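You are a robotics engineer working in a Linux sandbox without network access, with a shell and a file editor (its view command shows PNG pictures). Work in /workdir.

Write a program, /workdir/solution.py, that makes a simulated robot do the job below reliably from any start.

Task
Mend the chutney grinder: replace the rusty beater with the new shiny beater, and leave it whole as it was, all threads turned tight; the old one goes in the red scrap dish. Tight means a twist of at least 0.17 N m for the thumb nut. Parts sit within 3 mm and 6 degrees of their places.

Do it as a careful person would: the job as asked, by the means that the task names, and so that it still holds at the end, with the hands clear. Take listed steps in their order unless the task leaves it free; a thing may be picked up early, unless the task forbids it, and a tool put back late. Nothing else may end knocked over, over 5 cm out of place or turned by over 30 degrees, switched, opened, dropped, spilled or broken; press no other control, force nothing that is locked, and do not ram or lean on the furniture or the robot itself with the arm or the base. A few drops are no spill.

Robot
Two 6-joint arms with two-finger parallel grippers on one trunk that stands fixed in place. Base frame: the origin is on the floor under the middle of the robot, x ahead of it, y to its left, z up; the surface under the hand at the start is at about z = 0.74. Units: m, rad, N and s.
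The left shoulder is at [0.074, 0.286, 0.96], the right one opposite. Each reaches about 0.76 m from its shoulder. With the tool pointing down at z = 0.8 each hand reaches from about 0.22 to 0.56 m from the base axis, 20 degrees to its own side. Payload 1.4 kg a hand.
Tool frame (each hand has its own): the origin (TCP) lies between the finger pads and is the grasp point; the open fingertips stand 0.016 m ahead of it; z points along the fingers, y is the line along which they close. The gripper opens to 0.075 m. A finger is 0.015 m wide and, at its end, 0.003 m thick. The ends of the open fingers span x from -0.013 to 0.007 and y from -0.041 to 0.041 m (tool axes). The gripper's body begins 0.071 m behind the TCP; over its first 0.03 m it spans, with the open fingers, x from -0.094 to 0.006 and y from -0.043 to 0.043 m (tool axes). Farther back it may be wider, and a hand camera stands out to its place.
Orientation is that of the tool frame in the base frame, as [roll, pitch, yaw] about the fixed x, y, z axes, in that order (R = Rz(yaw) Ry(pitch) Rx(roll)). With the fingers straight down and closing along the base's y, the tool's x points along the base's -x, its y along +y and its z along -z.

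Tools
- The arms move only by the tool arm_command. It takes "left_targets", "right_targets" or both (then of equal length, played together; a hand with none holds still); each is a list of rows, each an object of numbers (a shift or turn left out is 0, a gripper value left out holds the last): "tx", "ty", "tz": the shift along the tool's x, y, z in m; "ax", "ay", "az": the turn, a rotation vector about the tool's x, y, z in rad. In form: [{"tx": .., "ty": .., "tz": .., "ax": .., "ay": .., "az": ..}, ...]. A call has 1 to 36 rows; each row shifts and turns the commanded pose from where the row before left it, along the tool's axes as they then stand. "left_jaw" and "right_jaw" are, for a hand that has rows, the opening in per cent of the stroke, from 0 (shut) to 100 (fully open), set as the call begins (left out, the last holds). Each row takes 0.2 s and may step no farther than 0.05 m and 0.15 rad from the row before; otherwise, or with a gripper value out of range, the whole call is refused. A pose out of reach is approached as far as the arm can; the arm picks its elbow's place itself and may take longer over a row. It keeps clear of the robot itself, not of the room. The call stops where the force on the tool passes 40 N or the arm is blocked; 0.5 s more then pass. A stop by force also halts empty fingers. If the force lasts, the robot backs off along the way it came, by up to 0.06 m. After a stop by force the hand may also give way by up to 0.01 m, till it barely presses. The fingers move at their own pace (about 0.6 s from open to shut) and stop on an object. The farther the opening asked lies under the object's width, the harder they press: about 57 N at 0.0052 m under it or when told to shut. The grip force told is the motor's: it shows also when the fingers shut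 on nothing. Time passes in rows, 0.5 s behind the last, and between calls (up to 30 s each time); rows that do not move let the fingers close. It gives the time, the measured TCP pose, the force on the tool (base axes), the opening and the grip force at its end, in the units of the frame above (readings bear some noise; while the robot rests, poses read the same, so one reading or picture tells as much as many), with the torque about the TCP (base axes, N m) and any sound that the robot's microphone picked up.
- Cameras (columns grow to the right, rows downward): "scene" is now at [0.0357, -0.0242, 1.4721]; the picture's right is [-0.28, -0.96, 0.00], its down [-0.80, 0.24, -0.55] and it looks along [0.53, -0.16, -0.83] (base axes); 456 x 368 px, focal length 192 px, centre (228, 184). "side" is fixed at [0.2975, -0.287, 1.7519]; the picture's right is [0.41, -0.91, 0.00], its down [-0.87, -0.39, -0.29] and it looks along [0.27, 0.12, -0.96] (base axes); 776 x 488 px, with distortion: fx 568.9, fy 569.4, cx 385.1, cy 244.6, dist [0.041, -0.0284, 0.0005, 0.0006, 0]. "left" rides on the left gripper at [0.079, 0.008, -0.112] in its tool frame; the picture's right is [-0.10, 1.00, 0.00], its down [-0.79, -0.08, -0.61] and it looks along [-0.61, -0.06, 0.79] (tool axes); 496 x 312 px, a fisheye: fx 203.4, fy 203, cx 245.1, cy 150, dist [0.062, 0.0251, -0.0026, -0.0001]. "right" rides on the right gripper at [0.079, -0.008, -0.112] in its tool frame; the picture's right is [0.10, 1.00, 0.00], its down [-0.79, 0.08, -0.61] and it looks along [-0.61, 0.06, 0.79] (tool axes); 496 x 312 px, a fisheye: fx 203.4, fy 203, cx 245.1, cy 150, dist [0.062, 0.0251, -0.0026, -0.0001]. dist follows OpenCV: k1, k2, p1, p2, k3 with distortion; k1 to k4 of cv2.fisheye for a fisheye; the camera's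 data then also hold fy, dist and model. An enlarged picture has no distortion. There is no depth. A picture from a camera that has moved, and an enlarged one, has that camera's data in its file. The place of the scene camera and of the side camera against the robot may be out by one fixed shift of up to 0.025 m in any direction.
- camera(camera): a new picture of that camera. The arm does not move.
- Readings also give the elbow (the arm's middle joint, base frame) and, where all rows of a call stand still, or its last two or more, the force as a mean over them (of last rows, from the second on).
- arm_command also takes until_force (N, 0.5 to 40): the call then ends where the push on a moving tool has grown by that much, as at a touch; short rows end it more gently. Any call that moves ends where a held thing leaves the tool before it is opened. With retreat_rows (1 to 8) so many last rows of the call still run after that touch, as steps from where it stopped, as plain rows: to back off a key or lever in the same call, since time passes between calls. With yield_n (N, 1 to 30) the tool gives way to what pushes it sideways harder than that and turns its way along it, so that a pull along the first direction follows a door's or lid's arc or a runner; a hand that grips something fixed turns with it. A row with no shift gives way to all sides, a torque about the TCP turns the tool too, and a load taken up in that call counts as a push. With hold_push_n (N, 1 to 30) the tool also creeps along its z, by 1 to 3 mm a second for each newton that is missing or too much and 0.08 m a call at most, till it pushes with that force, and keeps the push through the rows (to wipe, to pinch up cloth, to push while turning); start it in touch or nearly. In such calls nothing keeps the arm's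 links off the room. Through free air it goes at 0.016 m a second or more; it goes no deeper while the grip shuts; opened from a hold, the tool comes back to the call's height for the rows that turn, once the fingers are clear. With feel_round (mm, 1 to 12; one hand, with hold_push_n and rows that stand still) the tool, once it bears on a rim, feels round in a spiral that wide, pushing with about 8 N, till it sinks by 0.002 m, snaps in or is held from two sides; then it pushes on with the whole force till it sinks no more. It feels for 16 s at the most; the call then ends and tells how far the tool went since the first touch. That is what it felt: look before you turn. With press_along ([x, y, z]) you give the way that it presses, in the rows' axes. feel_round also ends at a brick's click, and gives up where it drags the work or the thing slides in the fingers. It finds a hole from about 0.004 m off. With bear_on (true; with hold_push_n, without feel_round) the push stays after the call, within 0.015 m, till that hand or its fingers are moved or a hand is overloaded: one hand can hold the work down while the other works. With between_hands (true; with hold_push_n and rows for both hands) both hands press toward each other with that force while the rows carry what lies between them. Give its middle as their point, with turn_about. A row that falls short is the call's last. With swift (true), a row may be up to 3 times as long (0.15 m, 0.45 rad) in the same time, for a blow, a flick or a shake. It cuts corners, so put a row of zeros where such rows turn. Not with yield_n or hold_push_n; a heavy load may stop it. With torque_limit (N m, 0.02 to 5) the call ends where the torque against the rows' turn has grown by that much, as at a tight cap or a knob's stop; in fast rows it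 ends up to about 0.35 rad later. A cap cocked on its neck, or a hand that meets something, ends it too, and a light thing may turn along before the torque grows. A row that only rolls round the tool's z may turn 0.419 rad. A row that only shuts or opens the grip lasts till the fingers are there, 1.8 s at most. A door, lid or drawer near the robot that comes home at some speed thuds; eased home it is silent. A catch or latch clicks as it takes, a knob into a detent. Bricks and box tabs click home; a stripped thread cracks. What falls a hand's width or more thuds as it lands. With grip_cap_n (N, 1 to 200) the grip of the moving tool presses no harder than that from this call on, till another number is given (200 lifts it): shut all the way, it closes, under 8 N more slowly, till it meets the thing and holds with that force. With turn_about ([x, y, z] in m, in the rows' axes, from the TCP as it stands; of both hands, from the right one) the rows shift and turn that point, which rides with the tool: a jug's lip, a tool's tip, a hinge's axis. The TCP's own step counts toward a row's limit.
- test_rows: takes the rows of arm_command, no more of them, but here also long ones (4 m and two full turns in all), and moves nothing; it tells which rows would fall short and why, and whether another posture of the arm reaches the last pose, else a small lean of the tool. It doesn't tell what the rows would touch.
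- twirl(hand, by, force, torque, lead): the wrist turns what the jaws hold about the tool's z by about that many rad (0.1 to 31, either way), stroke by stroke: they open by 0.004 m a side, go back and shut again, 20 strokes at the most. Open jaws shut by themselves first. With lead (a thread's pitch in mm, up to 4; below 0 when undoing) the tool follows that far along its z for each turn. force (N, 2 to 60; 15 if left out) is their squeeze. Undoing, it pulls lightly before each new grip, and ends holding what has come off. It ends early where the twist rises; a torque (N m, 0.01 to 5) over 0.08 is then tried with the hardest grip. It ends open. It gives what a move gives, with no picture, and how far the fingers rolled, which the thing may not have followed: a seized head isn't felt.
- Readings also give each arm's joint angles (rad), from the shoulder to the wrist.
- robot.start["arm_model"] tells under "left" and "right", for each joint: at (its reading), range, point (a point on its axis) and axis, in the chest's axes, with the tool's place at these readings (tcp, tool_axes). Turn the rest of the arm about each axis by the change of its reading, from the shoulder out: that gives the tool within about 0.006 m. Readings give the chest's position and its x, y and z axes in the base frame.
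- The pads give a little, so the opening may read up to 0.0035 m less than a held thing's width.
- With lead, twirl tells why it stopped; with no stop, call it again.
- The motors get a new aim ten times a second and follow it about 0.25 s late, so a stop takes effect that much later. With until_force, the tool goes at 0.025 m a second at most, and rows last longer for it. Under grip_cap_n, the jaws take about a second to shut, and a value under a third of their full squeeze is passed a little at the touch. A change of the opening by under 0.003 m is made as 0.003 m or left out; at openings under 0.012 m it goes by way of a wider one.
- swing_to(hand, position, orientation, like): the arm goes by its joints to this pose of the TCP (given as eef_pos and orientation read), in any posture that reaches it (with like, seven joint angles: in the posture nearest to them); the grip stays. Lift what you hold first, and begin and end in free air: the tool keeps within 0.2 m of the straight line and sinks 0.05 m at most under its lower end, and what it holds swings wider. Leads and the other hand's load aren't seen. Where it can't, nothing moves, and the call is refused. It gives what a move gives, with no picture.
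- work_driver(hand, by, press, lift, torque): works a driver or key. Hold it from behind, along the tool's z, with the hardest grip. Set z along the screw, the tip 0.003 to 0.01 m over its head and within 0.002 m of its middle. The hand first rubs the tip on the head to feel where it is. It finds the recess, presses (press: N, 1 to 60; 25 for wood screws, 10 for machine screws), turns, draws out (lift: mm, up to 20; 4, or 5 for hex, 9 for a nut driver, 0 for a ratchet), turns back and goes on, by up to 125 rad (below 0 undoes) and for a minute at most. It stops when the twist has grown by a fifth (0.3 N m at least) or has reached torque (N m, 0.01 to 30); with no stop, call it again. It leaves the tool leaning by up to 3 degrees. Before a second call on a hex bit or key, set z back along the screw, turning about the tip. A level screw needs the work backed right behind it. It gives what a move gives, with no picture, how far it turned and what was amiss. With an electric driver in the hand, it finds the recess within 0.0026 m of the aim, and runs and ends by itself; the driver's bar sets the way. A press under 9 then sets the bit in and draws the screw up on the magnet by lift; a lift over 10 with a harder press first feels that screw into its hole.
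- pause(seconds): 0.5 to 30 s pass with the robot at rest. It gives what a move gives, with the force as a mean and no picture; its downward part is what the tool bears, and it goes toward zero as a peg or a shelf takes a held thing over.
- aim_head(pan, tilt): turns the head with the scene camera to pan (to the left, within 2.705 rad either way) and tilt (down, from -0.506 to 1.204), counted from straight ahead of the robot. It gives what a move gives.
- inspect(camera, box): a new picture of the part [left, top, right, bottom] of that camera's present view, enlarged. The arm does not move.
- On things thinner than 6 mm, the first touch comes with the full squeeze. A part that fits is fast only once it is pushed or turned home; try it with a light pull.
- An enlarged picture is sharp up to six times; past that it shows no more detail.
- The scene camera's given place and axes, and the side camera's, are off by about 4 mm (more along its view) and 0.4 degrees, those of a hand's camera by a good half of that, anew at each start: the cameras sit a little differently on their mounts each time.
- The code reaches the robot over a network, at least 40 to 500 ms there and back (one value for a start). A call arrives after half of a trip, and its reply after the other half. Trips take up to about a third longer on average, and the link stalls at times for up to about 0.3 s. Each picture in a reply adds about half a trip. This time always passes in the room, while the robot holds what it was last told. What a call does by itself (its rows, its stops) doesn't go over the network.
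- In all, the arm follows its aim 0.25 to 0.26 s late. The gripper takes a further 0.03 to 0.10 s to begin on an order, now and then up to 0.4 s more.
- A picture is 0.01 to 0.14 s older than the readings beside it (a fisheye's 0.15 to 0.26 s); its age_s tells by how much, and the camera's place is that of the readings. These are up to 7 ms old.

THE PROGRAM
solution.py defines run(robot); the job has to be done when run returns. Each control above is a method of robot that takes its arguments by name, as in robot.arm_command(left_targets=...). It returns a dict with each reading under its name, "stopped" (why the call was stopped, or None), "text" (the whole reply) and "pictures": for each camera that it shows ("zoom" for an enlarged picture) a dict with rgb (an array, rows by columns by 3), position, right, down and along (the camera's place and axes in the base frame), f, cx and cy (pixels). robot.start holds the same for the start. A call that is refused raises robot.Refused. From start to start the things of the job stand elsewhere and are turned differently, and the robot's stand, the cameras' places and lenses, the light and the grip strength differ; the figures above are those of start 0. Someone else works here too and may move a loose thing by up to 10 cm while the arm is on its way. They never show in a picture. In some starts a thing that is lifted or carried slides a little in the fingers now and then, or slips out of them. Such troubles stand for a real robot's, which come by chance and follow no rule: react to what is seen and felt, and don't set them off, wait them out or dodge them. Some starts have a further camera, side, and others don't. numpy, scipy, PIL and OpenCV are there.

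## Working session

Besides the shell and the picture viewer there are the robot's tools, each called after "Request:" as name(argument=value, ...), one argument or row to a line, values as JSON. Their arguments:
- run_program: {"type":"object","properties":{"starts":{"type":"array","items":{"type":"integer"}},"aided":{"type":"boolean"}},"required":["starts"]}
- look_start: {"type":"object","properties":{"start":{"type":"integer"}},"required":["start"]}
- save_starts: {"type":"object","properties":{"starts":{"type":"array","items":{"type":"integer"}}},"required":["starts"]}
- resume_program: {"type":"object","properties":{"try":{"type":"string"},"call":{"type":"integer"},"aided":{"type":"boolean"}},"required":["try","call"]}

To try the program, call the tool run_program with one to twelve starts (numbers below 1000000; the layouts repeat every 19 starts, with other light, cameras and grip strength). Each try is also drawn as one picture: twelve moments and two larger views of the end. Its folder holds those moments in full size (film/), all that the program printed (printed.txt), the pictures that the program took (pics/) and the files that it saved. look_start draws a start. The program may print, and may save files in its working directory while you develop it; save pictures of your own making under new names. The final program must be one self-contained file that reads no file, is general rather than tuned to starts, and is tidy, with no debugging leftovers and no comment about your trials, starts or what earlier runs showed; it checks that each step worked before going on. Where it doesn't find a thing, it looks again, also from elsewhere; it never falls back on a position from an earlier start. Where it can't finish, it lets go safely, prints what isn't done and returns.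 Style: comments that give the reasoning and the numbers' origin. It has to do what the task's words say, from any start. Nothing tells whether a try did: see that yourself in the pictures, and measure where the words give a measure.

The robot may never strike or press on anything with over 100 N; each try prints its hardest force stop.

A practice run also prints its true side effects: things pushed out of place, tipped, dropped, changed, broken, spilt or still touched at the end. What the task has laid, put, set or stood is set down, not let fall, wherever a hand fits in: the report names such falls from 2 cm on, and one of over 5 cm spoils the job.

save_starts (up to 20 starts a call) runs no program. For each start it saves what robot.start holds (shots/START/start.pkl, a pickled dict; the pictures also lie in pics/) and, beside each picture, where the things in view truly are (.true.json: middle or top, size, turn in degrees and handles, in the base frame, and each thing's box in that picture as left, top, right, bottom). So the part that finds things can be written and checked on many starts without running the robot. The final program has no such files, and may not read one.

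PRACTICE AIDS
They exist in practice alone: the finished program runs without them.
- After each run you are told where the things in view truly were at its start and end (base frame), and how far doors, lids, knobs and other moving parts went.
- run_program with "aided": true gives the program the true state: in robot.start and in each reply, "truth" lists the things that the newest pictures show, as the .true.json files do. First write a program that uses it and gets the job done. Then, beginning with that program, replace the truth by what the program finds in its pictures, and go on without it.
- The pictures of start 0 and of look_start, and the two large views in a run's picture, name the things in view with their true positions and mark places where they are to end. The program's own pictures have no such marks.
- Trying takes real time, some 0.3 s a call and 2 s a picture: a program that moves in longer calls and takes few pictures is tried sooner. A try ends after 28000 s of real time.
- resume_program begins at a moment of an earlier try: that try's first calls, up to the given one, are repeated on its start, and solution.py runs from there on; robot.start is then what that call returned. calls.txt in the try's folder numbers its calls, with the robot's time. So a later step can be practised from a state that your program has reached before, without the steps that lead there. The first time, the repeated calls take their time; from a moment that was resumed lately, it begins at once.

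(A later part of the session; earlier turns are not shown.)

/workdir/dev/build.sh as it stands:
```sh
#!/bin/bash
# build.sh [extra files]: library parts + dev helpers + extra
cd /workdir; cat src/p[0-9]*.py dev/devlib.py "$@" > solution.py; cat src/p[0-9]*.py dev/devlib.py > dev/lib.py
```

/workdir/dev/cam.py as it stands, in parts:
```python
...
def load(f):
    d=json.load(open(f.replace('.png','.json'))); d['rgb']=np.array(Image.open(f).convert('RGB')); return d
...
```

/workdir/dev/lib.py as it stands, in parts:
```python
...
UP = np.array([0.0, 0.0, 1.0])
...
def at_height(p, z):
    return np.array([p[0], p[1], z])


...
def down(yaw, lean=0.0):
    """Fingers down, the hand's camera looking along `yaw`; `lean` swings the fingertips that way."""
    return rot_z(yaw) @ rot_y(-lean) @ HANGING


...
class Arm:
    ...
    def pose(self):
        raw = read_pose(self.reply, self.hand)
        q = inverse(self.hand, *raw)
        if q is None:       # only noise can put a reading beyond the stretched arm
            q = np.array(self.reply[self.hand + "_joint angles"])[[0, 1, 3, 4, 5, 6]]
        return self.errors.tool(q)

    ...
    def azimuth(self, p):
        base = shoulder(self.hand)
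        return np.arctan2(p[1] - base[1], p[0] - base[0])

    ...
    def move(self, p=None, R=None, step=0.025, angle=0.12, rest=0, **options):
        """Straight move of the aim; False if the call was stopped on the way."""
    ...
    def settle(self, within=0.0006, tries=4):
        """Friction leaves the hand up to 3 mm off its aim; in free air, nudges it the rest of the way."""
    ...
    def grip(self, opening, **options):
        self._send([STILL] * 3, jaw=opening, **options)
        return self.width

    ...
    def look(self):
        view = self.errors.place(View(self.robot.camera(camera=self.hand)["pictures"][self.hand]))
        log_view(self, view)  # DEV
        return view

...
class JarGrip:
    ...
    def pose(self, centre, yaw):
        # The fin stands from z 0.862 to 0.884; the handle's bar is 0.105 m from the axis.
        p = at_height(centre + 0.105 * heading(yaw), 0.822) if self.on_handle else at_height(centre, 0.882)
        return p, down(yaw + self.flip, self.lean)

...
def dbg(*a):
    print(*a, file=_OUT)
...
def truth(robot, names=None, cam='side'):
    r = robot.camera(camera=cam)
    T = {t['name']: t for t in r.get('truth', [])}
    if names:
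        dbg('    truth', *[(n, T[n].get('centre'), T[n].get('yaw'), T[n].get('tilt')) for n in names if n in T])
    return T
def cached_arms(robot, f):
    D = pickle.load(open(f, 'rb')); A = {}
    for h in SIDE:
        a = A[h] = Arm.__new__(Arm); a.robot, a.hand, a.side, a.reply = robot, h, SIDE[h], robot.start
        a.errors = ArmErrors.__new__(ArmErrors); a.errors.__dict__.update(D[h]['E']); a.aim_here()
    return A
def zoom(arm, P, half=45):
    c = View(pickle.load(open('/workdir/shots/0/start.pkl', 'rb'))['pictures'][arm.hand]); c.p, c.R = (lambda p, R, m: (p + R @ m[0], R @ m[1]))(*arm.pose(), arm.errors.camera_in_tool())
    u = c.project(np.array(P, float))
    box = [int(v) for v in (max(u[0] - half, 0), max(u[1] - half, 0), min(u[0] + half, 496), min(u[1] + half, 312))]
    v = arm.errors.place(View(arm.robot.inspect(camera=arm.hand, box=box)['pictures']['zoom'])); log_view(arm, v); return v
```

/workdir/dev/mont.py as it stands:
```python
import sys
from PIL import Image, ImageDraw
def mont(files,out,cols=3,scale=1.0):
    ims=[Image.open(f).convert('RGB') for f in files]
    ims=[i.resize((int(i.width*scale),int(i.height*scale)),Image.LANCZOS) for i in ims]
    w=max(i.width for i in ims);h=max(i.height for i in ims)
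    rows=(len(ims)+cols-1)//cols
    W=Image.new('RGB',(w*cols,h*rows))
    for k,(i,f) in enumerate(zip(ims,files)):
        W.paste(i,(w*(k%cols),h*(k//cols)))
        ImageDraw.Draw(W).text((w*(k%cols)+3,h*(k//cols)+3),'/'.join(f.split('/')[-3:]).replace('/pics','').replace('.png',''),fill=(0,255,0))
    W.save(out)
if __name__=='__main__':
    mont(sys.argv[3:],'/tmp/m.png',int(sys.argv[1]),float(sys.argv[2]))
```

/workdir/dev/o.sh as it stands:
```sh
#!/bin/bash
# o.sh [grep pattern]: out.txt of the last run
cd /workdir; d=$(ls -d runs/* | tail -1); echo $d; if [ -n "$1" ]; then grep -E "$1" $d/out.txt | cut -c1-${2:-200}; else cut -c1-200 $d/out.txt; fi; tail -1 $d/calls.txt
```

```bash
cd /workdir && dev/o.sh; d=$(ls -d runs/* | tail -1); python3 dev/mont.py 3 1 $(ls $d/pics/*right.png | tail -4) $(ls $d/pics/*left.png | tail -1) $(ls $d/pics/*zoom.png)
```

```text
runs/017_start5
  . l t2.2 n8  [0.2698 0.3103 1.0002] e [-0.2  0.3  0.2] [0.1 0.3 0.1] F [ 2.7 -0.5  0.7] T [0.01 0.01 0.03] w 0.0749 g 0.1 
  . r t3.6 n4  [ 0.2717 -0.3083  0.9988] e [ 1.7  1.7 -1.2] [ 0.3 -0.6 -0.3] F [ 3.2 -0.4  2.1] T [ 0.02 -0.1  -0.08] w 0.0749 g 0.1 
  . r t7.5 n15 {'jaw': 66.67} [ 0.3913 -0.0116  0.9618] e [-0.4 -2.7 -0.2] [-0.3  0.2 -0.4] F [-5.2 -4.4 -1.8] T [-0.06  0.01 -0.05] w 0.05 g 0.1 
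  . r t8.7 n3  [ 0.3907 -0.0059  0.9126] e [ 0.5 -1.7  1.5] [-0.1  0.1  0.1] F [2.9 0.7 1.3] T [-0.05 -0.02  0.04] w 0.05 g 0.1 
  . r t9.8 n3  [0.3881 0.0019 0.8843] e [ 0.2 -0.9  2.3] [-0.1  0.   0.2] F [0.6 0.1 1.4] T [-0.07  0.04  0.  ] w 0.05 g 0.1 
  . r t10.8 n2  [0.3873 0.0023 0.8819] e [-0.6 -0.5 -0.1] [-0.1  0.  -0. ] F [-2.9 -2.5 -0.9] T [-0.03  0.03  0.04] w 0.05 g 0.0 
  . r t12.4 n3 {'jaw': 0.0} [0.3863 0.0024 0.8818] e [-1.6 -0.5 -0.2] [-0.2  0.3  0.1] F [-0.8 -1.4  1. ] T [-0.05  0.27  0.06] w 0.013 g 58.6 
  . r t20.0 n35  [ 0.3957 -0.08    0.8817] e [-4.3 -0.  -3.3] [-0.   1.   0.6] F [-2.  -1.4 -5.3] T [-0.06  0.12  0.09] w 0.013 g 57.8 
    truth ('chutney jar', [0.373, -0.05, 0.796], 135.0, 0)
  . r t20.9 n1  [ 0.3956 -0.0802  0.8814] e [-4.4 -0.2 -0.6] [-0.1  1.1  0.6] F [3.7 2.6 2. ] T [0.   0.36 0.05] w 0.013 g 58.1 
  . r t22.3 n3 {'jaw': 60.0} [ 0.3969 -0.0795  0.8804] e [-3.1  0.5 -1.6] [0.1 0.6 0. ] F [1.1 0.5 0.4] T [-0.01  0.08 -0.01] w 0.045 g 0.1 
  . r t23.3 n2  [ 0.3923 -0.0723  0.9132] e [-1.5  1.6 -2.7] [ 0.4  0.3 -0. ] F [-0.3 -0.5 -1.5] T [0.04 0.04 0.03] w 0.045 g 0.0 
[ 0.3893 -0.0663  0.    ] 135.0
  . l t27.0 n15 {'jaw': 66.67} [0.2773 0.0451 0.8908] e [-0.9  0.4 -1. ] [ 0.3  0.3 -0. ] F [ 3.4 -2.3 -1.4] T [ 0.03  0.04 -0.06] w 0.05 g 0.0 
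  . l t27.8 n3  [0.2782 0.0441 0.8887] e [-18.4  17.7  51.8] [ 0.2  0.3 -0. ] F [-1.   0.9  2.6] T [ 0.04  0.02 -0.03] w 0.05 g 0.1 ["left hand out of reach, approached as far as the arm can: row 1 (r
  . l t29.1 n4  [0.2966 0.0284 0.8727] e [-18.4  20.4  50.7] [0.1 0.4 0.5] F [-2.7  1.8  1.2] T [0.01 0.04 0.05] w 0.05 g 0.1 
  . l t30.3 n3  [0.3164 0.0067 0.8228] e [ 1.4 -1.3  0.8] [-0.2 -0.2 -0.4] F [0.  0.4 2.7] T [0.1  0.06 0.07] w 0.05 g 0.1 
  . l t31.3 n2  [0.3156 0.007  0.8222] e [ 0.6 -1.   0.2] [-0.1 -0.1 -0.3] F [ 1.8 -0.6  0.1] T [0.   0.01 0.  ] w 0.05 g 0.0 
  . l t32.7 n3 {'jaw': 0.0} [0.3143 0.0063 0.822 ] e [-0.7 -1.7 -0. ] [-0.5  0.3 -0.4] F [ 0.5 -0.5  0.8] T [0.   0.22 0.  ] w 0.0209 g 57.7 
    truth ('chutney jar', [0.374, -0.05, 0.796], 135.0, 0)
  . r t38.8 n27  [ 0.3893 -0.0662  0.9087] e [ 0.1  0.1 -3.3] [-0.   0.  -0.4] F [ 0.1 -0.7 -1.5] T [-0.01 -0.01 -0.04] w 0.045 g 0.2 
  . r t40.1 n4  [ 0.3891 -0.0671  0.8821] e [-0.2 -0.8  0.1] [-0.1 -0.1 -0.4] F [ 0.6 -0.8  1.7] T [-0.05 -0.03  0.  ] w 0.045 g 0.1 
  . r t41.1 n2  [ 0.389  -0.0665  0.8815] e [-0.3 -0.2 -0.5] [-0.1 -0.1 -0.3] F [-1.7 -0.7  0.2] T [-0.02  0.01 -0.01] w 0.045 g 0.1 
  . r t42.1 n2  [ 0.3887 -0.0667  0.8801] e [-0.6 -0.4 -1.9] [ 0.  -0.1 -0.1] F [-0.1  0.6 -0.1] T [-0.02 -0.01 -0.01] w 0.045 g 0.1 
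  . r t43.0 n2  [ 0.3909 -0.0653  0.8834] e [1.7 1.  1.4] [ 0.1 -0.1  0.1] F [-3.7 -3.5 -0.5] T [ 0.   -0.05  0.02] w 0.045 g 0.1 
  . r t44.0 n2  [ 0.3891 -0.066   0.8816] e [-0.2  0.3 -0.4] [-0.1  0.1  0.2] F [ 1.7  1.4 -0.1] T [-0.02 -0.02 -0.03] w 0.045 g 0.2 
  . r t45.4 n3 {'jaw': 0.0} [ 0.3866 -0.0679  0.8816] e [-2.7 -1.6 -0.4] [-0.6  0.6  0.2] F [1.4 0.6 1.7] T [0.08 0.03 0.08] w 0.0133 g 57.7 
  . r t46.2 n1  [ 0.3873 -0.0677  0.8835] e [-2.  -1.4 -1.5] [-0.6  0.5  0.2] F [-1.3 -3.  -0.6] T [-0.03 -0.01  0.01] w 0.0133 g 58.4 ['heard: pop']
  . r t47.1 n2  [ 0.3904 -0.0662  0.9201] e [ 1.1  0.1 -1.9] [-0.4  0.1  0.2] F [ 0.2  0.7 -2. ] T [ 0.02 -0.04 -0.02] w 0.0133 g 57.8 
  view 1 
    truth ('chutney jar', [0.375, -0.049, 0.795], 135.0, 0) ('chutney jar lid', [0.382, -0.05, 0.902], 135.0, 0)
  . r t50.5 n13  [ 0.3974 -0.3709  0.9203] e [-0.6  2.1 -1.7] [0.1 0.2 0. ] F [-4.1  1.  -1.6] T [ 0.    0.05 -0.11] w 0.0133 g 57.9 
  . r t52.1 n5  [ 0.3979 -0.3715  0.8005] e [-0.1  1.5  0.5] [0.1 0.3 0.2] F [-0.5  0.   1.3] T [ 0.02  0.05 -0.03] w 0.0133 g 57.3 
  . r t53.7 n5  [ 0.3973 -0.372   0.7803] e [-0.7  1.   2.3] [-0.3  0.4  0.3] F [-0.1  3.7 10.8] T [-0.2   0.3  -0.07] w 0.0133 g 58.7 
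    truth ('chutney jar', [0.374, -0.049, 0.796], 135.0, 0) ('chutney jar lid', [0.393, -0.351, 0.764], 101.0, 0)
  . r t55.2 n3 {'jaw': 53.33} [ 0.3977 -0.3727  0.7778] e [-0.3  0.3 -0.2] [-0.1  0.5  0.1] F [-0.5  1.2  3.3] T [0.   0.05 0.  ] w 0.0403 g 0.1 
  . r t56.3 n3  [ 0.3978 -0.3735  0.8276] e [-0.2 -0.5 -2.4] [-0.   0.4 -0. ] F [ 0.3  1.6 -2.1] T [-0.06 -0.03 -0.02] w 0.0403 g 0.1 
  view 2 
  . r t57.6 n3  [ 0.3975 -0.3739  0.8954] e [-0.5 -0.9 -4.6] [-0.1  0.5 -0. ] F [-0.2  0.7 -1.5] T [-0.04  0.   -0.05] w 0.0403 g 0.0 
  view 3 
    truth ('chutney jar', [0.375, -0.049, 0.795], 135.0, 0) ('chutney jar lid', [0.393, -0.351, 0.764], 101.0, 0)
  . r t61.0 n13  [ 0.3881 -0.0657  0.9012] e [-1.1  0.6  1.2] [0.4 0.1 0.7] F [-5.7 -4.5 -1.2] T [0.03 0.01 0.05] w 0.0403 g 0.0 
  view 4 
  view 5 
46 61.2 s inspect
```

View /tmp/m.png

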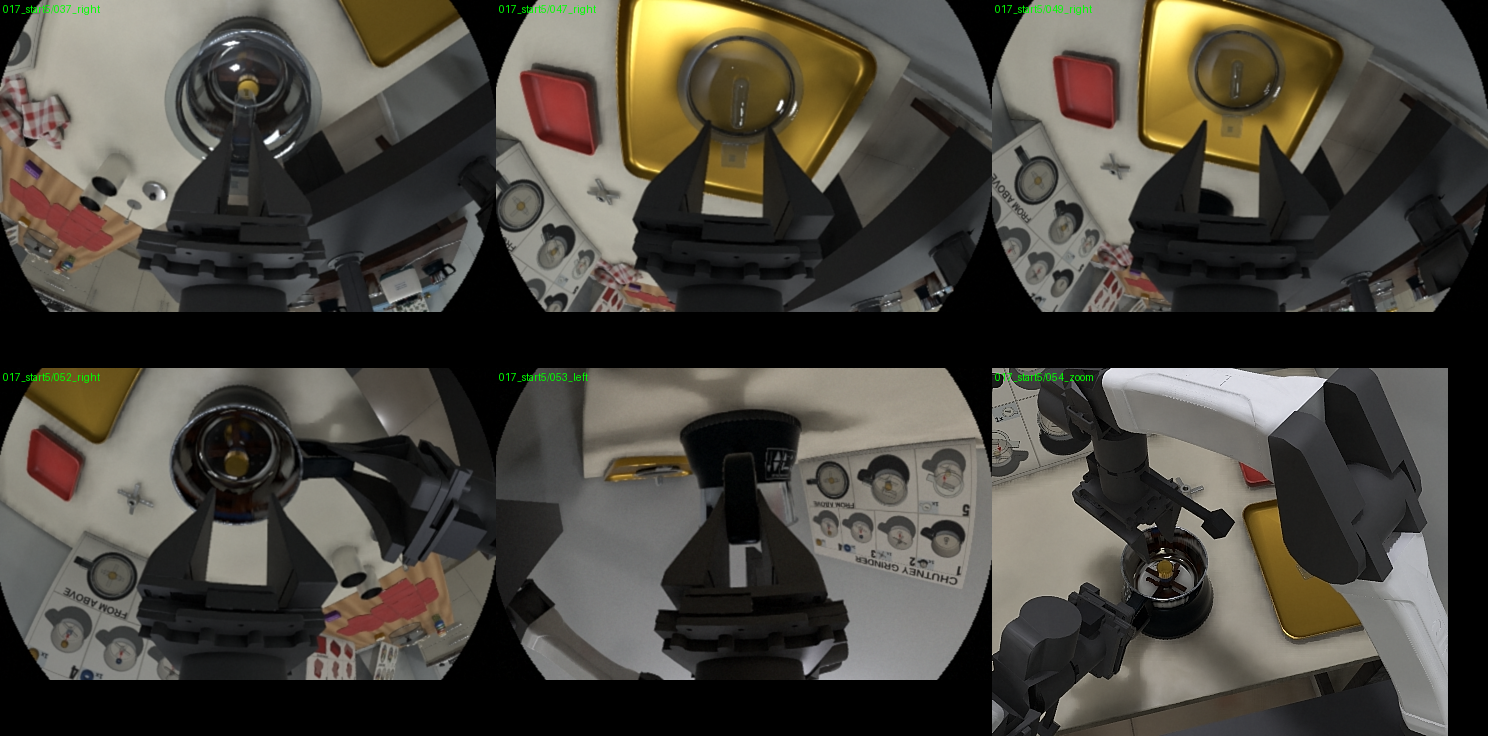

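```bash
cd /workdir && grep "out of reach" runs/017_start5/out.txt | cut -c150-700; cat > dev/e8.py <<'EOF'
def run(robot):
    A=cached_arms(robot,'/workdir/runs/008_start5/cal.pkl');L,R=A['left'],A['right']
    L.command,L.p,L.R,R.command,R.p,R.R=pickle.load(open('/workdir/runs/017_start5/state.pkl','rb'))
    J=np.array([0.389,-0.0665,0]);az=R.azimuth(J);z=0.836;tot=0
    R.move(J+[0,0,0.865],down(az-1.2),jaw=0.036);R.settle();zoom(R,J+[0,0,0.83],40)
    R.move(J+[0,0,z],step=0.01);R.settle();R.grip(0);J=at_height(R.pose()[0],0);zoom(R,J+[0,0,0.83],40)
    for k in range(8):
        R.move(J+[0,0,z],down(az-1.2+0.012*(k+1)),rest=1)
    for k in range(14):
        R.move(J+[0,0,z+0.001],down(az+1.2),angle=0.14);tot+=2.4
        T=truth(robot,None,cam='right');n=T['thumb nut'];dbg('   turned',round(tot/2/np.pi,2),n['centre'],n['yaw'],n['tilt'],T['chutney jar']['centre'],T['chutney jar']['yaw'])
        z1=R.pose()[0][2]
        R.move(R.p+0.003*UP,rest=1)
        T=truth(robot,None,cam='right');n2=T['thumb nut'];dbg('   pulled',n2['centre'],T['chutney jar']['centre'],T['chutney jar']['tilt'])
        if n2['centre'][2]-T['chutney jar']['centre'][2]-(n['centre'][2]-0.796)>0.0018: break
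        R.move(R.p-0.003*UP);z=0.836+n['centre'][2]-0.8275
        R.grip(0.036);R.move(J+[0,0,z],down(az-1.2),angle=0.14);R.grip(0)
    R.move(J+[0,0,0.86],step=0.01);zoom(R,J+[0,0,0.84],40)
    R.move(J+[0,0,0.885]);zoom(R,J+[0,0,0.82],30);R.look()
    pickle.dump((L.command,L.p,L.R,R.command,R.p,R.R),open('state.pkl','wb'))
EOF
dev/build.sh dev/e8.py
```

```text
f reach, approached as far as the arm can: row 1 (row 1: the arm would meet the robot's body; short by 0.018 m and 0.0 rad)"]
```

Request:
resume_program(
  try="017_start5",
  call=46,
  aided=true,
)

```text
start 5: the program ran to its end; ended at 268 s after 138 calls; force stops 0; side effects: chutney jar is still touched; chutney nut is still touched; picture: runs/018_start5/film.png
truly, at the start (base frame, m): chutney jar middle [0.395, -0.019, 0.795], turned -72.0 degrees; shiny beater middle [0.578, -0.137, 0.749], turned -78.0 degrees; sealing collar middle [0.388, 0.003, 0.813], turned -72.0 degrees; thumb nut middle [0.388, 0.003, 0.827], turned -72.0 degrees; chutney jar lid middle [0.393, -0.013, 0.864], turned -72.0 degrees; rusty beater middle [0.388, 0.003, 0.799], turned -72.0 degrees; scrap dish top [0.612, -0.295, 0.744], turned -92.0 degrees; brass tray middle [0.398, -0.333, 0.748], turned -90.0 degrees; filter lid middle [0.323, 0.262, 0.753], turned -90.0 degrees; filter pot middle [0.423, 0.257, 0.775], turned -90.0 degrees; pressing disc middle [0.328, 0.362, 0.769], turned -90.0 degrees; pierced cup middle [0.423, 0.362, 0.773], turned -90.0 degrees; red scrap dish middle [0.612, -0.295, 0.751], turned -92.0 degrees
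truly, at the end (base frame, m): chutney jar middle [0.387, -0.06, 0.826], turned 135.0 degrees; shiny beater middle [0.578, -0.137, 0.749], turned -78.0 degrees; sealing collar middle [0.401, -0.075, 0.846], turned 135.0 degrees; thumb nut middle [0.399, -0.073, 0.866], turned -129.0 degrees; chutney jar lid middle [0.393, -0.351, 0.764], turned 101.0 degrees; rusty beater middle [0.402, -0.076, 0.832], turned 135.0 degrees; scrap dish top [0.612, -0.295, 0.744], turned -92.0 degrees; filter lid middle [0.323, 0.262, 0.753], turned -90.0 degrees; filter pot middle [0.423, 0.257, 0.775], turned -90.0 degrees; brass tray middle [0.398, -0.333, 0.748], turned -90.0 degrees; red scrap dish middle [0.612, -0.295, 0.751], turned -92.0 degrees; leaflet middle [0.757, 0.009, 0.889], turned -80.0 degrees; pressing disc middle [0.328, 0.362, 0.769], turned -90.0 degrees; pierced cup middle [0.423, 0.362, 0.773], turned -90.0 degrees; napkin middle [0.632, 0.313, 0.758], its own corners [[0.551, 0.354, 0.741], [0.606, 0.26, 0.741], [0.758, 0.276, 0.741], [0.608, 0.364, 0.747]], 20% lying open
truly, parts that move: red gift box right inner wall turns from 90 (shut) to 0 (open) degrees: 0 at the start, 0 to 0 on the way, 0 at the end; red gift box right wall top turns from 90 (shut) to 0 (open) degrees: 0 at the start, 0 to 0 on the way, 0 at the end; red gift box right front ear turns from 90 (shut) to 0 (open) degrees: -0 at the start, -0 to -0 on the way, -0 at the end
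```

```bash
cd /workdir && dev/o.sh; d=$(ls -d runs/* | tail -1); python3 dev/mont.py 4 0.75 $(ls $d/pics/*zoom.png | tail -4)
```

```text
runs/018_start5
  . r t64.1 n11 {'jaw': 48.0} [ 0.387  -0.0665  0.8628] e [-2.  -0.  -2.2] [0.1 0.4 0.6] F [ 5.5  3.3 -1.3] T [-0.06  0.03  0.02] w 0.0364 g 0.0 
  . r t65.0 n2  [ 0.3892 -0.0652  0.8654] e [0.2 1.3 0.4] [0.1 0.1 0.5] F [3.5 2.5 0.4] T [0.   0.   0.01] w 0.0364 g 0.0 
  . r t66.0 n2  [ 0.388  -0.0665  0.8648] e [-1.  -0.  -0.2] [ 0.1  0.1 -0.1] F [3.4 2.3 0.3] T [0.   0.03 0.04] w 0.0364 g 0.1 
  . r t67.0 n2  [ 0.3893 -0.0665  0.8657] e [ 0.3 -0.   0.7] [ 0.2 -0.  -0.3] F [-1.1  1.3 -2. ] T [ 0.    0.01 -0.01] w 0.0364 g 0.1 
  . r t68.0 n2  [ 0.3896 -0.0659  0.8662] e [0.6 0.6 1.2] [-0.1 -0.3 -0.1] F [-2.1 -0.9 -1. ] T [0.01 0.03 0.03] w 0.0364 g 0.0 
  view 1 
  . r t69.3 n3  [ 0.3891 -0.0662  0.8382] e [0.1 0.3 2.2] [-0.1 -0.3 -0.1] F [-0.6  0.1  1.3] T [0.   0.06 0.03] w 0.0364 g 0.0 
  . r t70.2 n2  [ 0.3892 -0.0668  0.8365] e [ 0.2 -0.3  0.5] [-0.2 -0.1 -0.2] F [-0.1  0.2  0.3] T [-0.04  0.06  0.  ] w 0.0364 g 0.1 
  . r t71.2 n2  [ 0.3893 -0.0671  0.8358] e [ 0.3 -0.6 -0.2] [-0.2 -0.1 -0.2] F [-1.4 -0.4  0.9] T [-0.01  0.03  0.  ] w 0.0364 g 0.0 
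  . r t72.2 n2  [ 0.3888 -0.0661  0.8356] e [-0.2  0.4 -0.4] [-0.2 -0.1 -0.1] F [-0.2 -0.6  1.5] T [0.   0.02 0.01] w 0.0364 g 0.0 
  . r t73.2 n2  [ 0.3903 -0.0666  0.8348] e [ 1.3 -0.1 -1.2] [-0.1  0.1 -0.2] F [-3.6 -0.8  0. ] T [-0.05  0.   -0.03] w 0.0364 g 0.1 
  . r t74.5 n3 {'jaw': 0.0} [ 0.3872 -0.0698  0.8344] e [-1.8 -3.3 -1.6] [-0.5  0.6  0.4] F [2.1 1.4 1.6] T [-0.23  0.07  0.05] w 0.0227 g 58.1 
  view 2 
  . r t75.6 n2  [ 0.3873 -0.0704  0.8346] e [ 0.1 -0.6 -1.4] [-0.3  0.2 -0.2] F [ 1.2  0.4 -0.1] T [-0.09  0.09 -0.03] w 0.0227 g 58.3 
  . r t76.6 n2  [ 0.3875 -0.0705  0.8346] e [ 0.3 -0.7 -1.4] [-0.3  0.2 -0.6] F [-3.4 -0.5 -0.2] T [-0.2   0.1  -0.08] w 0.0227 g 58.2 
  . r t77.6 n2  [ 0.3871 -0.0701  0.8346] e [-0.1 -0.4 -1.4] [-0.2  0.2 -0.8] F [-0.2 -0.5  0.5] T [-0.19  0.13 -0.05] w 0.0227 g 58.1 
  . r t78.6 n2  [ 0.3871 -0.0701  0.8344] e [-0.1 -0.4 -1.6] [-0.2  0.2 -0.9] F [-2.7 -0.7  0.2] T [-0.23  0.15 -0.08] w 0.0227 g 58.2 
  . r t79.5 n2  [ 0.3871 -0.0702  0.8345] e [-0.1 -0.5 -1.5] [-0.1  0.2 -1. ] F [-3.8 -2.5  0.7] T [-0.19  0.1  -0.1 ] w 0.0227 g 57.6 
  . r t80.5 n2  [ 0.3871 -0.0703  0.8346] e [-0.1 -0.6 -1.4] [-0.1  0.2 -0.8] F [-5.  -1.9  0.2] T [-0.12  0.09 -0.07] w 0.0227 g 58.4 
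  . r t81.5 n2  [ 0.3871 -0.0704  0.8346] e [-0.1 -0.7 -1.4] [-0.   0.2 -0.9] F [-3.8 -1.2 -0.4] T [-0.2   0.11 -0.05] w 0.0227 g 58.1 
  . r t82.5 n2  [ 0.3872 -0.0703  0.8347] e [ 0.  -0.6 -1.3] [-0.1  0.5 -0.3] F [ 0.7  1.3 -0.9] T [ 0.07 -0.13 -0.1 ] w 0.0227 g 58.5 
  . r t86.5 n17  [ 0.392  -0.0751  0.8356] e [ 4.8 -5.3 -1.4] [-1.1 -0.7 -0.4] F [5.8 0.4 0.4] T [ 0.07  0.12 -0.08] w 0.0227 g 58.0 
   turned 0.38 [0.392, -0.063, 0.828] -90.0 0 [0.376, -0.047, 0.796] 136.0
  . r t87.5 n2  [ 0.3922 -0.0751  0.8361] e [ 5.  -5.3 -3.9] [-1.1 -0.7 -0.4] F [ 1.3 -4.5 -5.7] T [-0.05  0.05 -0.08] w 0.0227 g 58.4 
   pulled [0.392, -0.063, 0.828] [0.376, -0.047, 0.796] 0
  . r t88.4 n1  [ 0.3924 -0.0746  0.8357] e [ 5.2 -4.8 -1.3] [-1.1 -0.8 -0.4] F [ 7.7  0.9 -0.9] T [ 0.05  0.35 -0.12] w 0.0227 g 58.2 
  . r t89.8 n3 {'jaw': 48.0} [ 0.3885 -0.0705  0.8356] e [ 1.3 -0.8 -1.4] [-0.3  0.1  0. ] F [ 2.   0.6 -0.9] T [-0.03 -0.06 -0.02] w 0.0356 g 0.2 
  . r t94.0 n18  [ 0.3871 -0.0707  0.8337] e [-0.1 -0.9 -2.8] [0.  0.3 0.7] F [ 5.5  3.3 -0.7] T [-0.02  0.    0.05] w 0.0356 g 0.1 
  . r t95.4 n3 {'jaw': 0.0} [ 0.388  -0.0699  0.8337] e [ 0.8 -0.2 -2.8] [0.2 0.3 0.6] F [-1.7 -0.  -0.2] T [ 0.   -0.04  0.06] w 0.023 g 57.8 
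  . r t99.5 n18  [ 0.3931 -0.0743  0.8351] e [ 5.9 -4.5 -2.4] [-1.  -0.9 -0.1] F [ 9.9  1.9 -1.3] T [-0.05  0.3  -0.15] w 0.023 g 57.9 
   turned 0.76 [0.393, -0.062, 0.828] 46.0 0 [0.377, -0.046, 0.796] 136.0
  . r t100.6 n2  [ 0.3932 -0.0746  0.8353] e [ 6.  -4.8 -5.2] [-1.1 -0.9 -0.1] F [ 1.4 -2.3 -4.7] T [-0.05 -0.03 -0.01] w 0.023 g 58.3 
   pulled [0.393, -0.062, 0.828] [0.377, -0.046, 0.796] 0
  . r t101.5 n1  [ 0.3933 -0.0748  0.835 ] e [ 6.1 -5.  -2.5] [-1.  -1.  -0.1] F [ 6.4  2.3 -0.5] T [-0.06  0.12 -0.06] w 0.023 g 58.5 
  . r t102.9 n3 {'jaw': 48.0} [ 0.3893 -0.0713  0.8345] e [ 2.1 -1.5 -3. ] [-0.1 -0.   0. ] F [ 3.2  1.5 -1.1] T [-0.05 -0.02  0.02] w 0.036 g 0.0 
  . r t107.1 n18  [ 0.3869 -0.0708  0.8336] e [-0.3 -1.1 -2.9] [0.1 0.3 0.4] F [ 4.8  3.5 -0.5] T [0.03 0.01 0.09] w 0.036 g 0.0 
  . r t108.5 n3 {'jaw': 0.0} [ 0.3882 -0.0693  0.8345] e [ 0.9  0.5 -2. ] [0.2 0.2 0.4] F [-2.4 -1.4 -0.2] T [0.11 0.03 0.  ] w 0.0227 g 58.0 
  . r t112.7 n18  [ 0.3925 -0.0749  0.8357] e [ 5.3 -5.1 -1.8] [-0.8 -0.6 -0.2] F [ 2.1 -0.3 -2.3] T [-0.09 -0.2  -0.06] w 0.0227 g 57.8 
   turned 1.15 [0.393, -0.063, 0.829] 180.0 0 [0.376, -0.047, 0.796] 136.0
  . r t113.7 n2  [ 0.3924 -0.075   0.8361] e [ 5.2 -5.2 -4.4] [-0.8 -0.8 -0. ] F [ 4.5 -2.9 -6.9] T [-0.06  0.15 -0.06] w 0.0227 g 58.1 
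   pulled [0.393, -0.063, 0.829] [0.376, -0.047, 0.796] 0
  . r t114.6 n1  [ 0.3925 -0.0749  0.8357] e [ 5.3 -5.1 -1.8] [-0.8 -0.8 -0. ] F [ 7.   1.2 -1.7] T [-0.01  0.3  -0.07] w 0.0227 g 58.4 
  . r t116.0 n3 {'jaw': 48.0} [ 0.3889 -0.0712  0.8348] e [ 1.7 -1.4 -2.7] [-0.  -0.1  0.2] F [ 4.6  2.1 -1.1] T [-0.04 -0.05  0.  ] w 0.0356 g 0.0 
  . r t120.2 n18  [ 0.3874 -0.0703  0.8341] e [ 0.1 -0.5 -3.4] [0.  0.4 0.4] F [ 4.   2.6 -0.4] T [-0.05  0.03  0.06] w 0.0356 g 0.0 
  . r t121.5 n3 {'jaw': 0.0} [ 0.3877 -0.0694  0.8345] e [ 0.4  0.3 -3. ] [0.3 0.3 0.3] F [0.9 1.  0.1] T [ 0.06 -0.05  0.  ] w 0.023 g 57.6 
  . r t125.7 n18  [ 0.394  -0.0738  0.8358] e [ 6.8 -4.  -2.7] [-0.5 -1.1  0. ] F [5.4 0.  1. ] T [ 0.01  0.27 -0.07] w 0.023 g 58.2 
   turned 1.53 [0.394, -0.061, 0.83] -42.0 1 [0.378, -0.045, 0.796] 136.0
  . r t126.8 n2  [ 0.3936 -0.0738  0.8362] e [ 6.4 -4.1 -5.3] [-0.6 -1.1  0. ] F [ 1.9 -3.5 -2.7] T [-0.01 -0.04 -0.05] w 0.023 g 58.2 
   pulled [0.394, -0.061, 0.83] [0.378, -0.045, 0.796] 1
  . r t127.7 n1  [ 0.3939 -0.0736  0.8361] e [ 6.6 -3.9 -2.4] [-0.5 -1.1  0. ] F [ 4.2 -0.8 -1. ] T [-0.09  0.08 -0.03] w 0.023 g 58.1 
  . r t129.0 n3 {'jaw': 48.0} [ 0.3903 -0.0711  0.8357] e [ 3.1 -1.3 -2.8] [-0.  -0.2  0.3] F [ 1.4 -0.2 -1.9] T [-0.01 -0.08  0.03] w 0.036 g 0.1 
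  . r t133.2 n18  [ 0.3868 -0.0708  0.8359] e [-0.4 -1.  -2.6] [0.  0.3 0.7] F [ 4.3  3.6 -0.5] T [0.01 0.06 0.02] w 0.036 g 0.0 
  . r t134.6 n3 {'jaw': 0.0} [ 0.3886 -0.0689  0.8367] e [ 1.4  0.9 -1.8] [0.3 0.2 0.4] F [-2.2 -1.  -0.2] T [ 0.1  -0.03  0.02] w 0.0227 g 58.0 
  . r t138.8 n18  [ 0.3928 -0.0744  0.8378] e [ 5.6 -4.6 -1.7] [-0.8 -0.6 -0.2] F [ 4.8 -2.2 -1.3] T [ 0.07  0.1  -0.08] w 0.0227 g 57.5 
   turned 1.91 [0.393, -0.062, 0.83] 90.0 1 [0.377, -0.046, 0.796] 136.0
  . r t139.9 n2  [ 0.3926 -0.0745  0.8382] e [ 5.4 -4.7 -4.3] [-1.  -0.7 -0.2] F [ 2.9 -4.1 -4.9] T [ 0.01  0.11 -0.05] w 0.0227 g 57.8 
   pulled [0.393, -0.062, 0.83] [0.377, -0.046, 0.796] 0
  . r t140.7 n1  [ 0.393  -0.0744  0.8377] e [ 5.8 -4.6 -1.8] [-1.  -0.7 -0.2] F [ 0.1 -4.3 -2.3] T [ 0.09  0.17 -0.1 ] w 0.0227 g 58.0 
  . r t141.9 n3 {'jaw': 48.0} [ 0.3894 -0.0719  0.8371] e [ 2.2 -2.1 -2.4] [-0.2 -0.2  0. ] F [ 2.   0.9 -1.1] T [-0.03 -0.03  0.04] w 0.0356 g 0.1 
  . r t146.1 n18  [ 0.3878 -0.0713  0.8356] e [ 0.6 -1.6 -2.9] [0.  0.5 0.5] F [ 5.   4.5 -1.1] T [-0.01  0.04  0.03] w 0.0356 g 0.1 
  . r t147.5 n3 {'jaw': 0.0} [ 0.3888 -0.0698  0.8354] e [ 1.6 -0.1 -3.1] [0.2 0.2 0.3] F [ 3.5  1.9 -0.1] T [0.06 0.05 0.02] w 0.023 g 57.6 
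  . r t151.8 n18  [ 0.3928 -0.0735  0.8365] e [ 5.5 -3.8 -3. ] [-0.5 -0.9 -0.1] F [8.7 2.1 0.1] T [ 0.04  0.39 -0.11] w 0.023 g 57.6 
   turned 2.29 [0.393, -0.063, 0.83] -133.0 1 [0.377, -0.046, 0.796] 136.0
  . r t152.8 n2  [ 0.3926 -0.0739  0.8375] e [ 5.3 -4.2 -5. ] [-0.6 -0.8 -0.1] F [ 1.7 -3.9 -4.6] T [-0.02  0.03 -0.04] w 0.023 g 57.9 
   pulled [0.393, -0.063, 0.831] [0.377, -0.047, 0.797] 1
  . r t153.7 n1  [ 0.3927 -0.0738  0.8368] e [ 5.4 -4.1 -2.7] [-0.5 -0.9 -0.1] F [8.1 0.9 0.2] T [ 0.08  0.33 -0.11] w 0.023 g 58.0 
  . r t155.1 n3 {'jaw': 48.0} [ 0.3895 -0.071   0.8372] e [ 2.3 -1.3 -2.3] [-0.1 -0.3  0.3] F [ 2.4  0.6 -1.6] T [-0.01 -0.06  0.02] w 0.036 g 0.0 
  . r t159.3 n18  [ 0.3874 -0.0713  0.8357] e [ 0.2 -1.6 -2.8] [-0.   0.4  0.4] F [ 1.6  1.7 -0.1] T [0.01 0.03 0.02] w 0.036 g 0.0 
  . r t160.7 n3 {'jaw': 0.0} [ 0.3881 -0.0703  0.8362] e [ 0.9 -0.6 -2.3] [0.4 0.1 0.2] F [0.9 1.1 0.4] T [-0.13  0.1   0.01] w 0.0227 g 58.0 
  . r t164.8 n18  [ 0.3925 -0.0746  0.8373] e [ 5.3 -4.8 -2.2] [-0.7 -0.6 -0.2] F [8.  0.7 0. ] T [ 0.07  0.46 -0.13] w 0.0227 g 57.6 
   turned 2.67 [0.392, -0.063, 0.831] 1.0 1 [0.376, -0.047, 0.796] 136.0
  . r t165.9 n2  [ 0.3922 -0.0748  0.8376] e [ 5.  -5.  -4.9] [-0.8 -0.6 -0. ] F [ 4.1 -1.3 -4.4] T [-0.03  0.13 -0.09] w 0.0227 g 58.0 
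   pulled [0.392, -0.063, 0.831] [0.376, -0.047, 0.796] 1
  . r t166.8 n1  [ 0.3922 -0.0748  0.8373] e [ 5.  -5.  -2.2] [-0.8 -0.6 -0. ] F [ 6.2  0.8 -0.6] T [ 0.03  0.36 -0.07] w 0.0227 g 57.7 
  . r t168.2 n3 {'jaw': 48.0} [ 0.3898 -0.0714  0.8377] e [ 2.6 -1.6 -1.8] [-0.4 -0.1  0.3] F [ 0.2 -1.5 -1.2] T [-0.02 -0.06  0.01] w 0.0356 g 0.0 
  . r t172.3 n18  [ 0.3881 -0.0712  0.837 ] e [ 0.9 -1.5 -2.5] [-0.   0.5  0.6] F [4.7 2.7 0. ] T [-0.05  0.04  0.04] w 0.0356 g 0.0 
  . r t173.7 n3 {'jaw': 0.0} [ 0.3881 -0.0707  0.8371] e [ 0.9 -1.  -2.4] [ 0.5 -0.   0.4] F [ 4.8  2.8 -0. ] T [-0.2   0.12  0.02] w 0.023 g 58.2 
  . r t177.9 n18  [ 0.393  -0.0738  0.8384] e [ 5.8 -4.1 -2.1] [-0.6 -0.7  0. ] F [ 7.8  1.7 -0.5] T [-0.06  0.09 -0.06] w 0.023 g 58.2 
   turned 3.06 [0.393, -0.063, 0.831] 138.0 1 [0.377, -0.047, 0.796] 136.0
  . r t179.0 n2  [ 0.3928 -0.0743  0.8387] e [ 5.5 -4.5 -4.8] [-0.7 -0.6 -0.1] F [ 2.2 -2.4 -4.6] T [-0.12 -0.04 -0.01] w 0.023 g 57.6 
   pulled [0.393, -0.063, 0.831] [0.377, -0.047, 0.796] 1
  . r t179.8 n1  [ 0.393  -0.0742  0.8383] e [ 5.8 -4.4 -2.2] [-0.7 -0.6 -0.1] F [ 4.6 -0.2 -1. ] T [-0.09  0.1  -0.09] w 0.023 g 57.8 
  . r t181.2 n3 {'jaw': 48.0} [ 0.3905 -0.0714  0.8384] e [ 3.3 -1.6 -2.1] [-0.3 -0.1  0.1] F [ 0.6 -0.7 -1.5] T [-0.05 -0.07  0.03] w 0.036 g 0.0 
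  . r t185.4 n18  [ 0.3873 -0.0708  0.8362] e [ 0.1 -1.1 -3.3] [0.1 0.3 0.4] F [3.8 3.6 1. ] T [-0.07  0.05  0.  ] w 0.036 g 0.0 
  . r t186.8 n3 {'jaw': 0.0} [ 0.3884 -0.07    0.837 ] e [ 1.2 -0.3 -2.5] [0.3 0.2 0.2] F [-0.7  0.3  0.1] T [-0.02 -0.01  0.05] w 0.0227 g 58.3 
  . r t191.1 n18  [ 0.393  -0.0739  0.8382] e [ 5.8 -4.1 -2.3] [-0.9 -0.6 -0.2] F [ 2.7 -3.4 -1.5] T [ 0.06  0.1  -0.1 ] w 0.0227 g 58.5 
   turned 3.44 [0.393, -0.062, 0.832] -88.0 1 [0.377, -0.046, 0.796] 136.0
  . r t192.1 n2  [ 0.393  -0.0744  0.8387] e [ 5.7 -4.6 -4.8] [-0.8 -0.6 -0.1] F [ 5.5  1.3 -3.9] T [-0.06  0.12 -0.07] w 0.0227 g 57.6 
   pulled [0.393, -0.062, 0.832] [0.377, -0.046, 0.796] 1
  . r t193.0 n1  [ 0.3928 -0.0741  0.8383] e [ 5.6 -4.3 -2.2] [-0.8 -0.6 -0. ] F [9.8 1.  0.4] T [ 0.06  0.42 -0.13] w 0.0227 g 58.2 
  . r t194.4 n3 {'jaw': 48.0} [ 0.3904 -0.0714  0.8384] e [ 3.2 -1.6 -2.1] [-0.  -0.2  0.2] F [ 5.   2.6 -1. ] T [ 0.   -0.02  0.  ] w 0.0356 g 0.0 
  . r t198.6 n18  [ 0.3875 -0.0715  0.8386] e [ 0.3 -1.8 -1.9] [0.  0.4 0.6] F [ 3.9  2.2 -0.5] T [-0.04 -0.03  0.06] w 0.0356 g 0.1 
  . r t200.0 n3 {'jaw': 0.0} [ 0.388  -0.0696  0.8384] e [ 0.8  0.2 -2.1] [0.4 0.1 0.4] F [ 4.2  2.8 -0.1] T [-0.08  0.16  0.02] w 0.023 g 58.2 
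  . r t204.1 n18  [ 0.3927 -0.0747  0.8393] e [ 5.4 -4.9 -2.2] [-0.8 -0.7 -0.3] F [ 6.5  2.3 -0.3] T [-0.05 -0.03 -0.08] w 0.023 g 57.8 
   turned 3.82 [0.393, -0.063, 0.832] 49.0 1 [0.376, -0.047, 0.796] 136.0
  . r t205.2 n2  [ 0.3925 -0.0747  0.8396] e [ 5.2 -4.9 -4.9] [-0.8 -0.6 -0.3] F [ 0.5 -3.8 -6.1] T [-0.14 -0.03 -0.03] w 0.023 g 57.7 
   pulled [0.393, -0.063, 0.832] [0.377, -0.047, 0.796] 1
  . r t206.1 n1  [ 0.3926 -0.0743  0.8392] e [ 5.4 -4.6 -2.3] [-0.8 -0.7 -0.3] F [ 4.5 -1.9 -2. ] T [-0.08  0.01 -0.02] w 0.023 g 58.7 
  . r t207.5 n3 {'jaw': 48.0} [ 0.3892 -0.0712  0.8393] e [ 2.  -1.5 -2.2] [-0.1 -0.1  0. ] F [ 2.2  1.  -1.6] T [-0.04 -0.07 -0.03] w 0.036 g 0.0 
  . r t211.7 n18  [ 0.3876 -0.0715  0.8388] e [ 0.4 -1.8 -1.7] [0.1 0.2 0.5] F [ 5.4  3.4 -1. ] T [0.   0.01 0.01] w 0.036 g 0.1 
  . r t213.1 n3 {'jaw': 0.0} [ 0.3886 -0.0704  0.8388] e [ 1.4 -0.7 -1.7] [0.2 0.2 0.3] F [-2.7 -0.9 -0.4] T [ 0.08 -0.03  0.03] w 0.0227 g 58.1 
  . r t217.5 n18  [ 0.3925 -0.0746  0.8399] e [ 5.3 -4.9 -1.6] [-0.7 -0.7  0.1] F [7.2 3.9 0. ] T [-0.13  0.29 -0.09] w 0.0227 g 57.9 
   turned 4.2 [0.392, -0.064, 0.833] -178.0 1 [0.376, -0.047, 0.796] 136.0
  . r t218.6 n2  [ 0.3922 -0.0749  0.8403] e [ 5.  -5.2 -4.2] [-0.7 -0.7  0.1] F [ 3.8 -1.7 -4.5] T [-0.09  0.11 -0.03] w 0.0227 g 57.4 
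   pulled [0.392, -0.064, 0.833] [0.376, -0.047, 0.796] 1
  . r t219.4 n1  [ 0.3922 -0.0746  0.8398] e [ 5.  -4.9 -1.7] [-0.7 -0.7  0.2] F [ 0.7 -3.9 -1.5] T [-0.02  0.17 -0.07] w 0.0227 g 58.4 
  . r t220.6 n3 {'jaw': 48.0} [ 0.3905 -0.0716  0.8405] e [ 3.3 -1.8 -1. ] [-0.2 -0.3  0.3] F [-1.7 -2.9 -0.7] T [ 0.03 -0.06  0.04] w 0.0356 g 0.0 
  . r t224.8 n18  [ 0.3878 -0.0714  0.8394] e [ 0.6 -1.7 -2.1] [0.1 0.3 0.6] F [ 4.2  2.3 -0.8] T [-0.02  0.03  0.02] w 0.0356 g 0.0 
  . r t226.2 n3 {'jaw': 0.0} [ 0.3885 -0.0702  0.8395] e [ 1.3 -0.5 -2. ] [0.1 0.3 0.4] F [-2.9 -1.4 -0.1] T [ 0.09 -0.06  0.03] w 0.023 g 58.0 
  . r t230.3 n18  [ 0.3925 -0.0743  0.8407] e [ 5.3 -4.6 -1.8] [-0.6 -0.8 -0.1] F [ 7.9  2.4 -0.2] T [-0.01  0.4  -0.09] w 0.023 g 58.0 
   turned 4.58 [0.392, -0.063, 0.833] -41.0 1 [0.376, -0.047, 0.796] 136.0
  . r t231.4 n2  [ 0.3921 -0.0746  0.8412] e [ 4.9 -4.9 -4.3] [-0.7 -0.7  0. ] F [ 1.1 -4.5 -5.7] T [-0.03  0.11 -0.06] w 0.023 g 57.9 
   pulled [0.392, -0.063, 0.833] [0.376, -0.047, 0.796] 1
  . r t232.3 n1  [ 0.3922 -0.0744  0.8406] e [ 5.  -4.7 -1.9] [-0.7 -0.7  0. ] F [ 2.1 -3.9 -3.1] T [-0.07  0.07 -0.08] w 0.023 g 58.6 
  . r t233.7 n3 {'jaw': 48.0} [ 0.3902 -0.0711  0.8409] e [ 3.  -1.4 -1.6] [-0.2 -0.3  0.2] F [-0.3 -1.9 -1.6] T [ 0.01 -0.07  0.03] w 0.036 g 0.0 
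  . r t237.9 n18  [ 0.3873 -0.0714  0.8389] e [ 0.1 -1.7 -2.6] [0.  0.4 0.5] F [5.3 2.9 0.1] T [0.01 0.03 0.05] w 0.036 g 0.0 
  . r t239.2 n3 {'jaw': 0.0} [ 0.3884 -0.0704  0.8392] e [ 1.2 -0.7 -2.3] [0.3 0.3 0.3] F [-2.9 -1.2 -0.4] T [ 0.07 -0.08  0.02] w 0.0227 g 57.8 
  . r t243.4 n18  [ 0.392  -0.0747  0.8406] e [ 4.8 -5.  -1.9] [-0.5 -0.7 -0. ] F [ 2.8 -1.   0.1] T [-0.06  0.09 -0.1 ] w 0.0227 g 57.8 
   turned 4.97 [0.392, -0.063, 0.834] 94.0 1 [0.376, -0.047, 0.796] 136.0
  . r t244.5 n2  [ 0.3922 -0.0749  0.841 ] e [ 5.  -5.2 -4.5] [-0.6 -0.6 -0.1] F [-0.5 -4.2 -4.4] T [-0.1   0.01 -0.05] w 0.0227 g 58.4 
   pulled [0.392, -0.063, 0.834] [0.376, -0.047, 0.796] 1
  . r t245.4 n1  [ 0.3922 -0.0744  0.8407] e [ 5.  -4.7 -1.8] [-0.5 -0.8 -0.1] F [ 6.3  0.5 -0.1] T [-0.1   0.06 -0.04] w 0.0227 g 58.2 
  . r t246.8 n3 {'jaw': 48.0} [ 0.3905 -0.0727  0.8404] e [ 3.3 -2.9 -2.1] [-0.1 -0.3  0. ] F [ 1.8  0.5 -1.3] T [-0.02 -0.07  0.03] w 0.0356 g 0.0 
  . r t250.9 n18  [ 0.3877 -0.0716  0.8401] e [ 0.5 -1.9 -2.4] [0.1 0.3 0.5] F [ 3.1  2.7 -0.5] T [-0.03  0.03  0.02] w 0.0356 g 0.1 
  . r t252.3 n3 {'jaw': 0.0} [ 0.3882 -0.0703  0.8403] e [ 1.  -0.5 -2.2] [0.2 0.2 0.4] F [-2.8 -1.3 -0.3] T [ 0.08 -0.1   0.  ] w 0.0227 g 57.8 
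  . r t256.5 n18  [ 0.3931 -0.0738  0.8412] e [ 5.9 -4.1 -2.3] [-0.4 -0.8  0. ] F [ 8.4  2.1 -0.3] T [-0.04  0.29 -0.09] w 0.0227 g 58.3 
   turned 5.35 [0.393, -0.063, 0.834] -127.0 1 [0.377, -0.046, 0.796] 136.0
  . r t257.6 n2  [ 0.3926 -0.0741  0.8415] e [ 5.4 -4.4 -5. ] [-0.5 -0.8  0. ] F [ 1.7 -3.4 -3.9] T [-0.03  0.03 -0.1 ] w 0.0227 g 58.1 
   pulled [0.393, -0.063, 0.834] [0.377, -0.046, 0.796] 1
  . r t258.5 n1  [ 0.3928 -0.074   0.8415] e [ 5.6 -4.3 -2. ] [-0.5 -0.9  0.1] F [7.5 0.8 0. ] T [ 0.06  0.29 -0.02] w 0.0227 g 57.9 
  . r t259.9 n3 {'jaw': 48.0} [ 0.3899 -0.0713  0.8409] e [ 2.7 -1.6 -2.6] [-0.1 -0.4  0.3] F [ 3.6  1.3 -1.1] T [-0.01 -0.07  0.03] w 0.0356 g 0.0 
  . r t264.0 n18  [ 0.388  -0.0716  0.8408] e [ 0.8 -1.9 -1.7] [-0.   0.3  0.7] F [5.9 3.6 0.2] T [-0.02  0.02  0.04] w 0.0356 g 0.1 
  . r t265.4 n3 {'jaw': 0.0} [ 0.3892 -0.0707  0.8406] e [ 1.9 -1.  -1.9] [0.3 0.3 0.4] F [-1.1 -0.1 -0.5] T [0.03 0.   0.05] w 0.023 g 58.0 
  . r t266.5 n2  [ 0.3918 -0.0735  0.8518] e [ 4.5 -3.7 -8.2] [-0.8 -0.3  0.4] F [ 5.2  3.3 -8.8] T [-0.1   0.03  0.07] w 0.023 g 58.0 
  view 3 
  . r t267.6 n2  [ 0.3946 -0.078   0.8736] e [  7.4  -8.2 -11.4] [-1.9 -1.4  0.3] F [  2.4  -1.2 -11.9] T [-0.12  0.04  0.05] w 0.023 g 58.0 
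  view 4 
  view 5 
184 267.7 s camera
```

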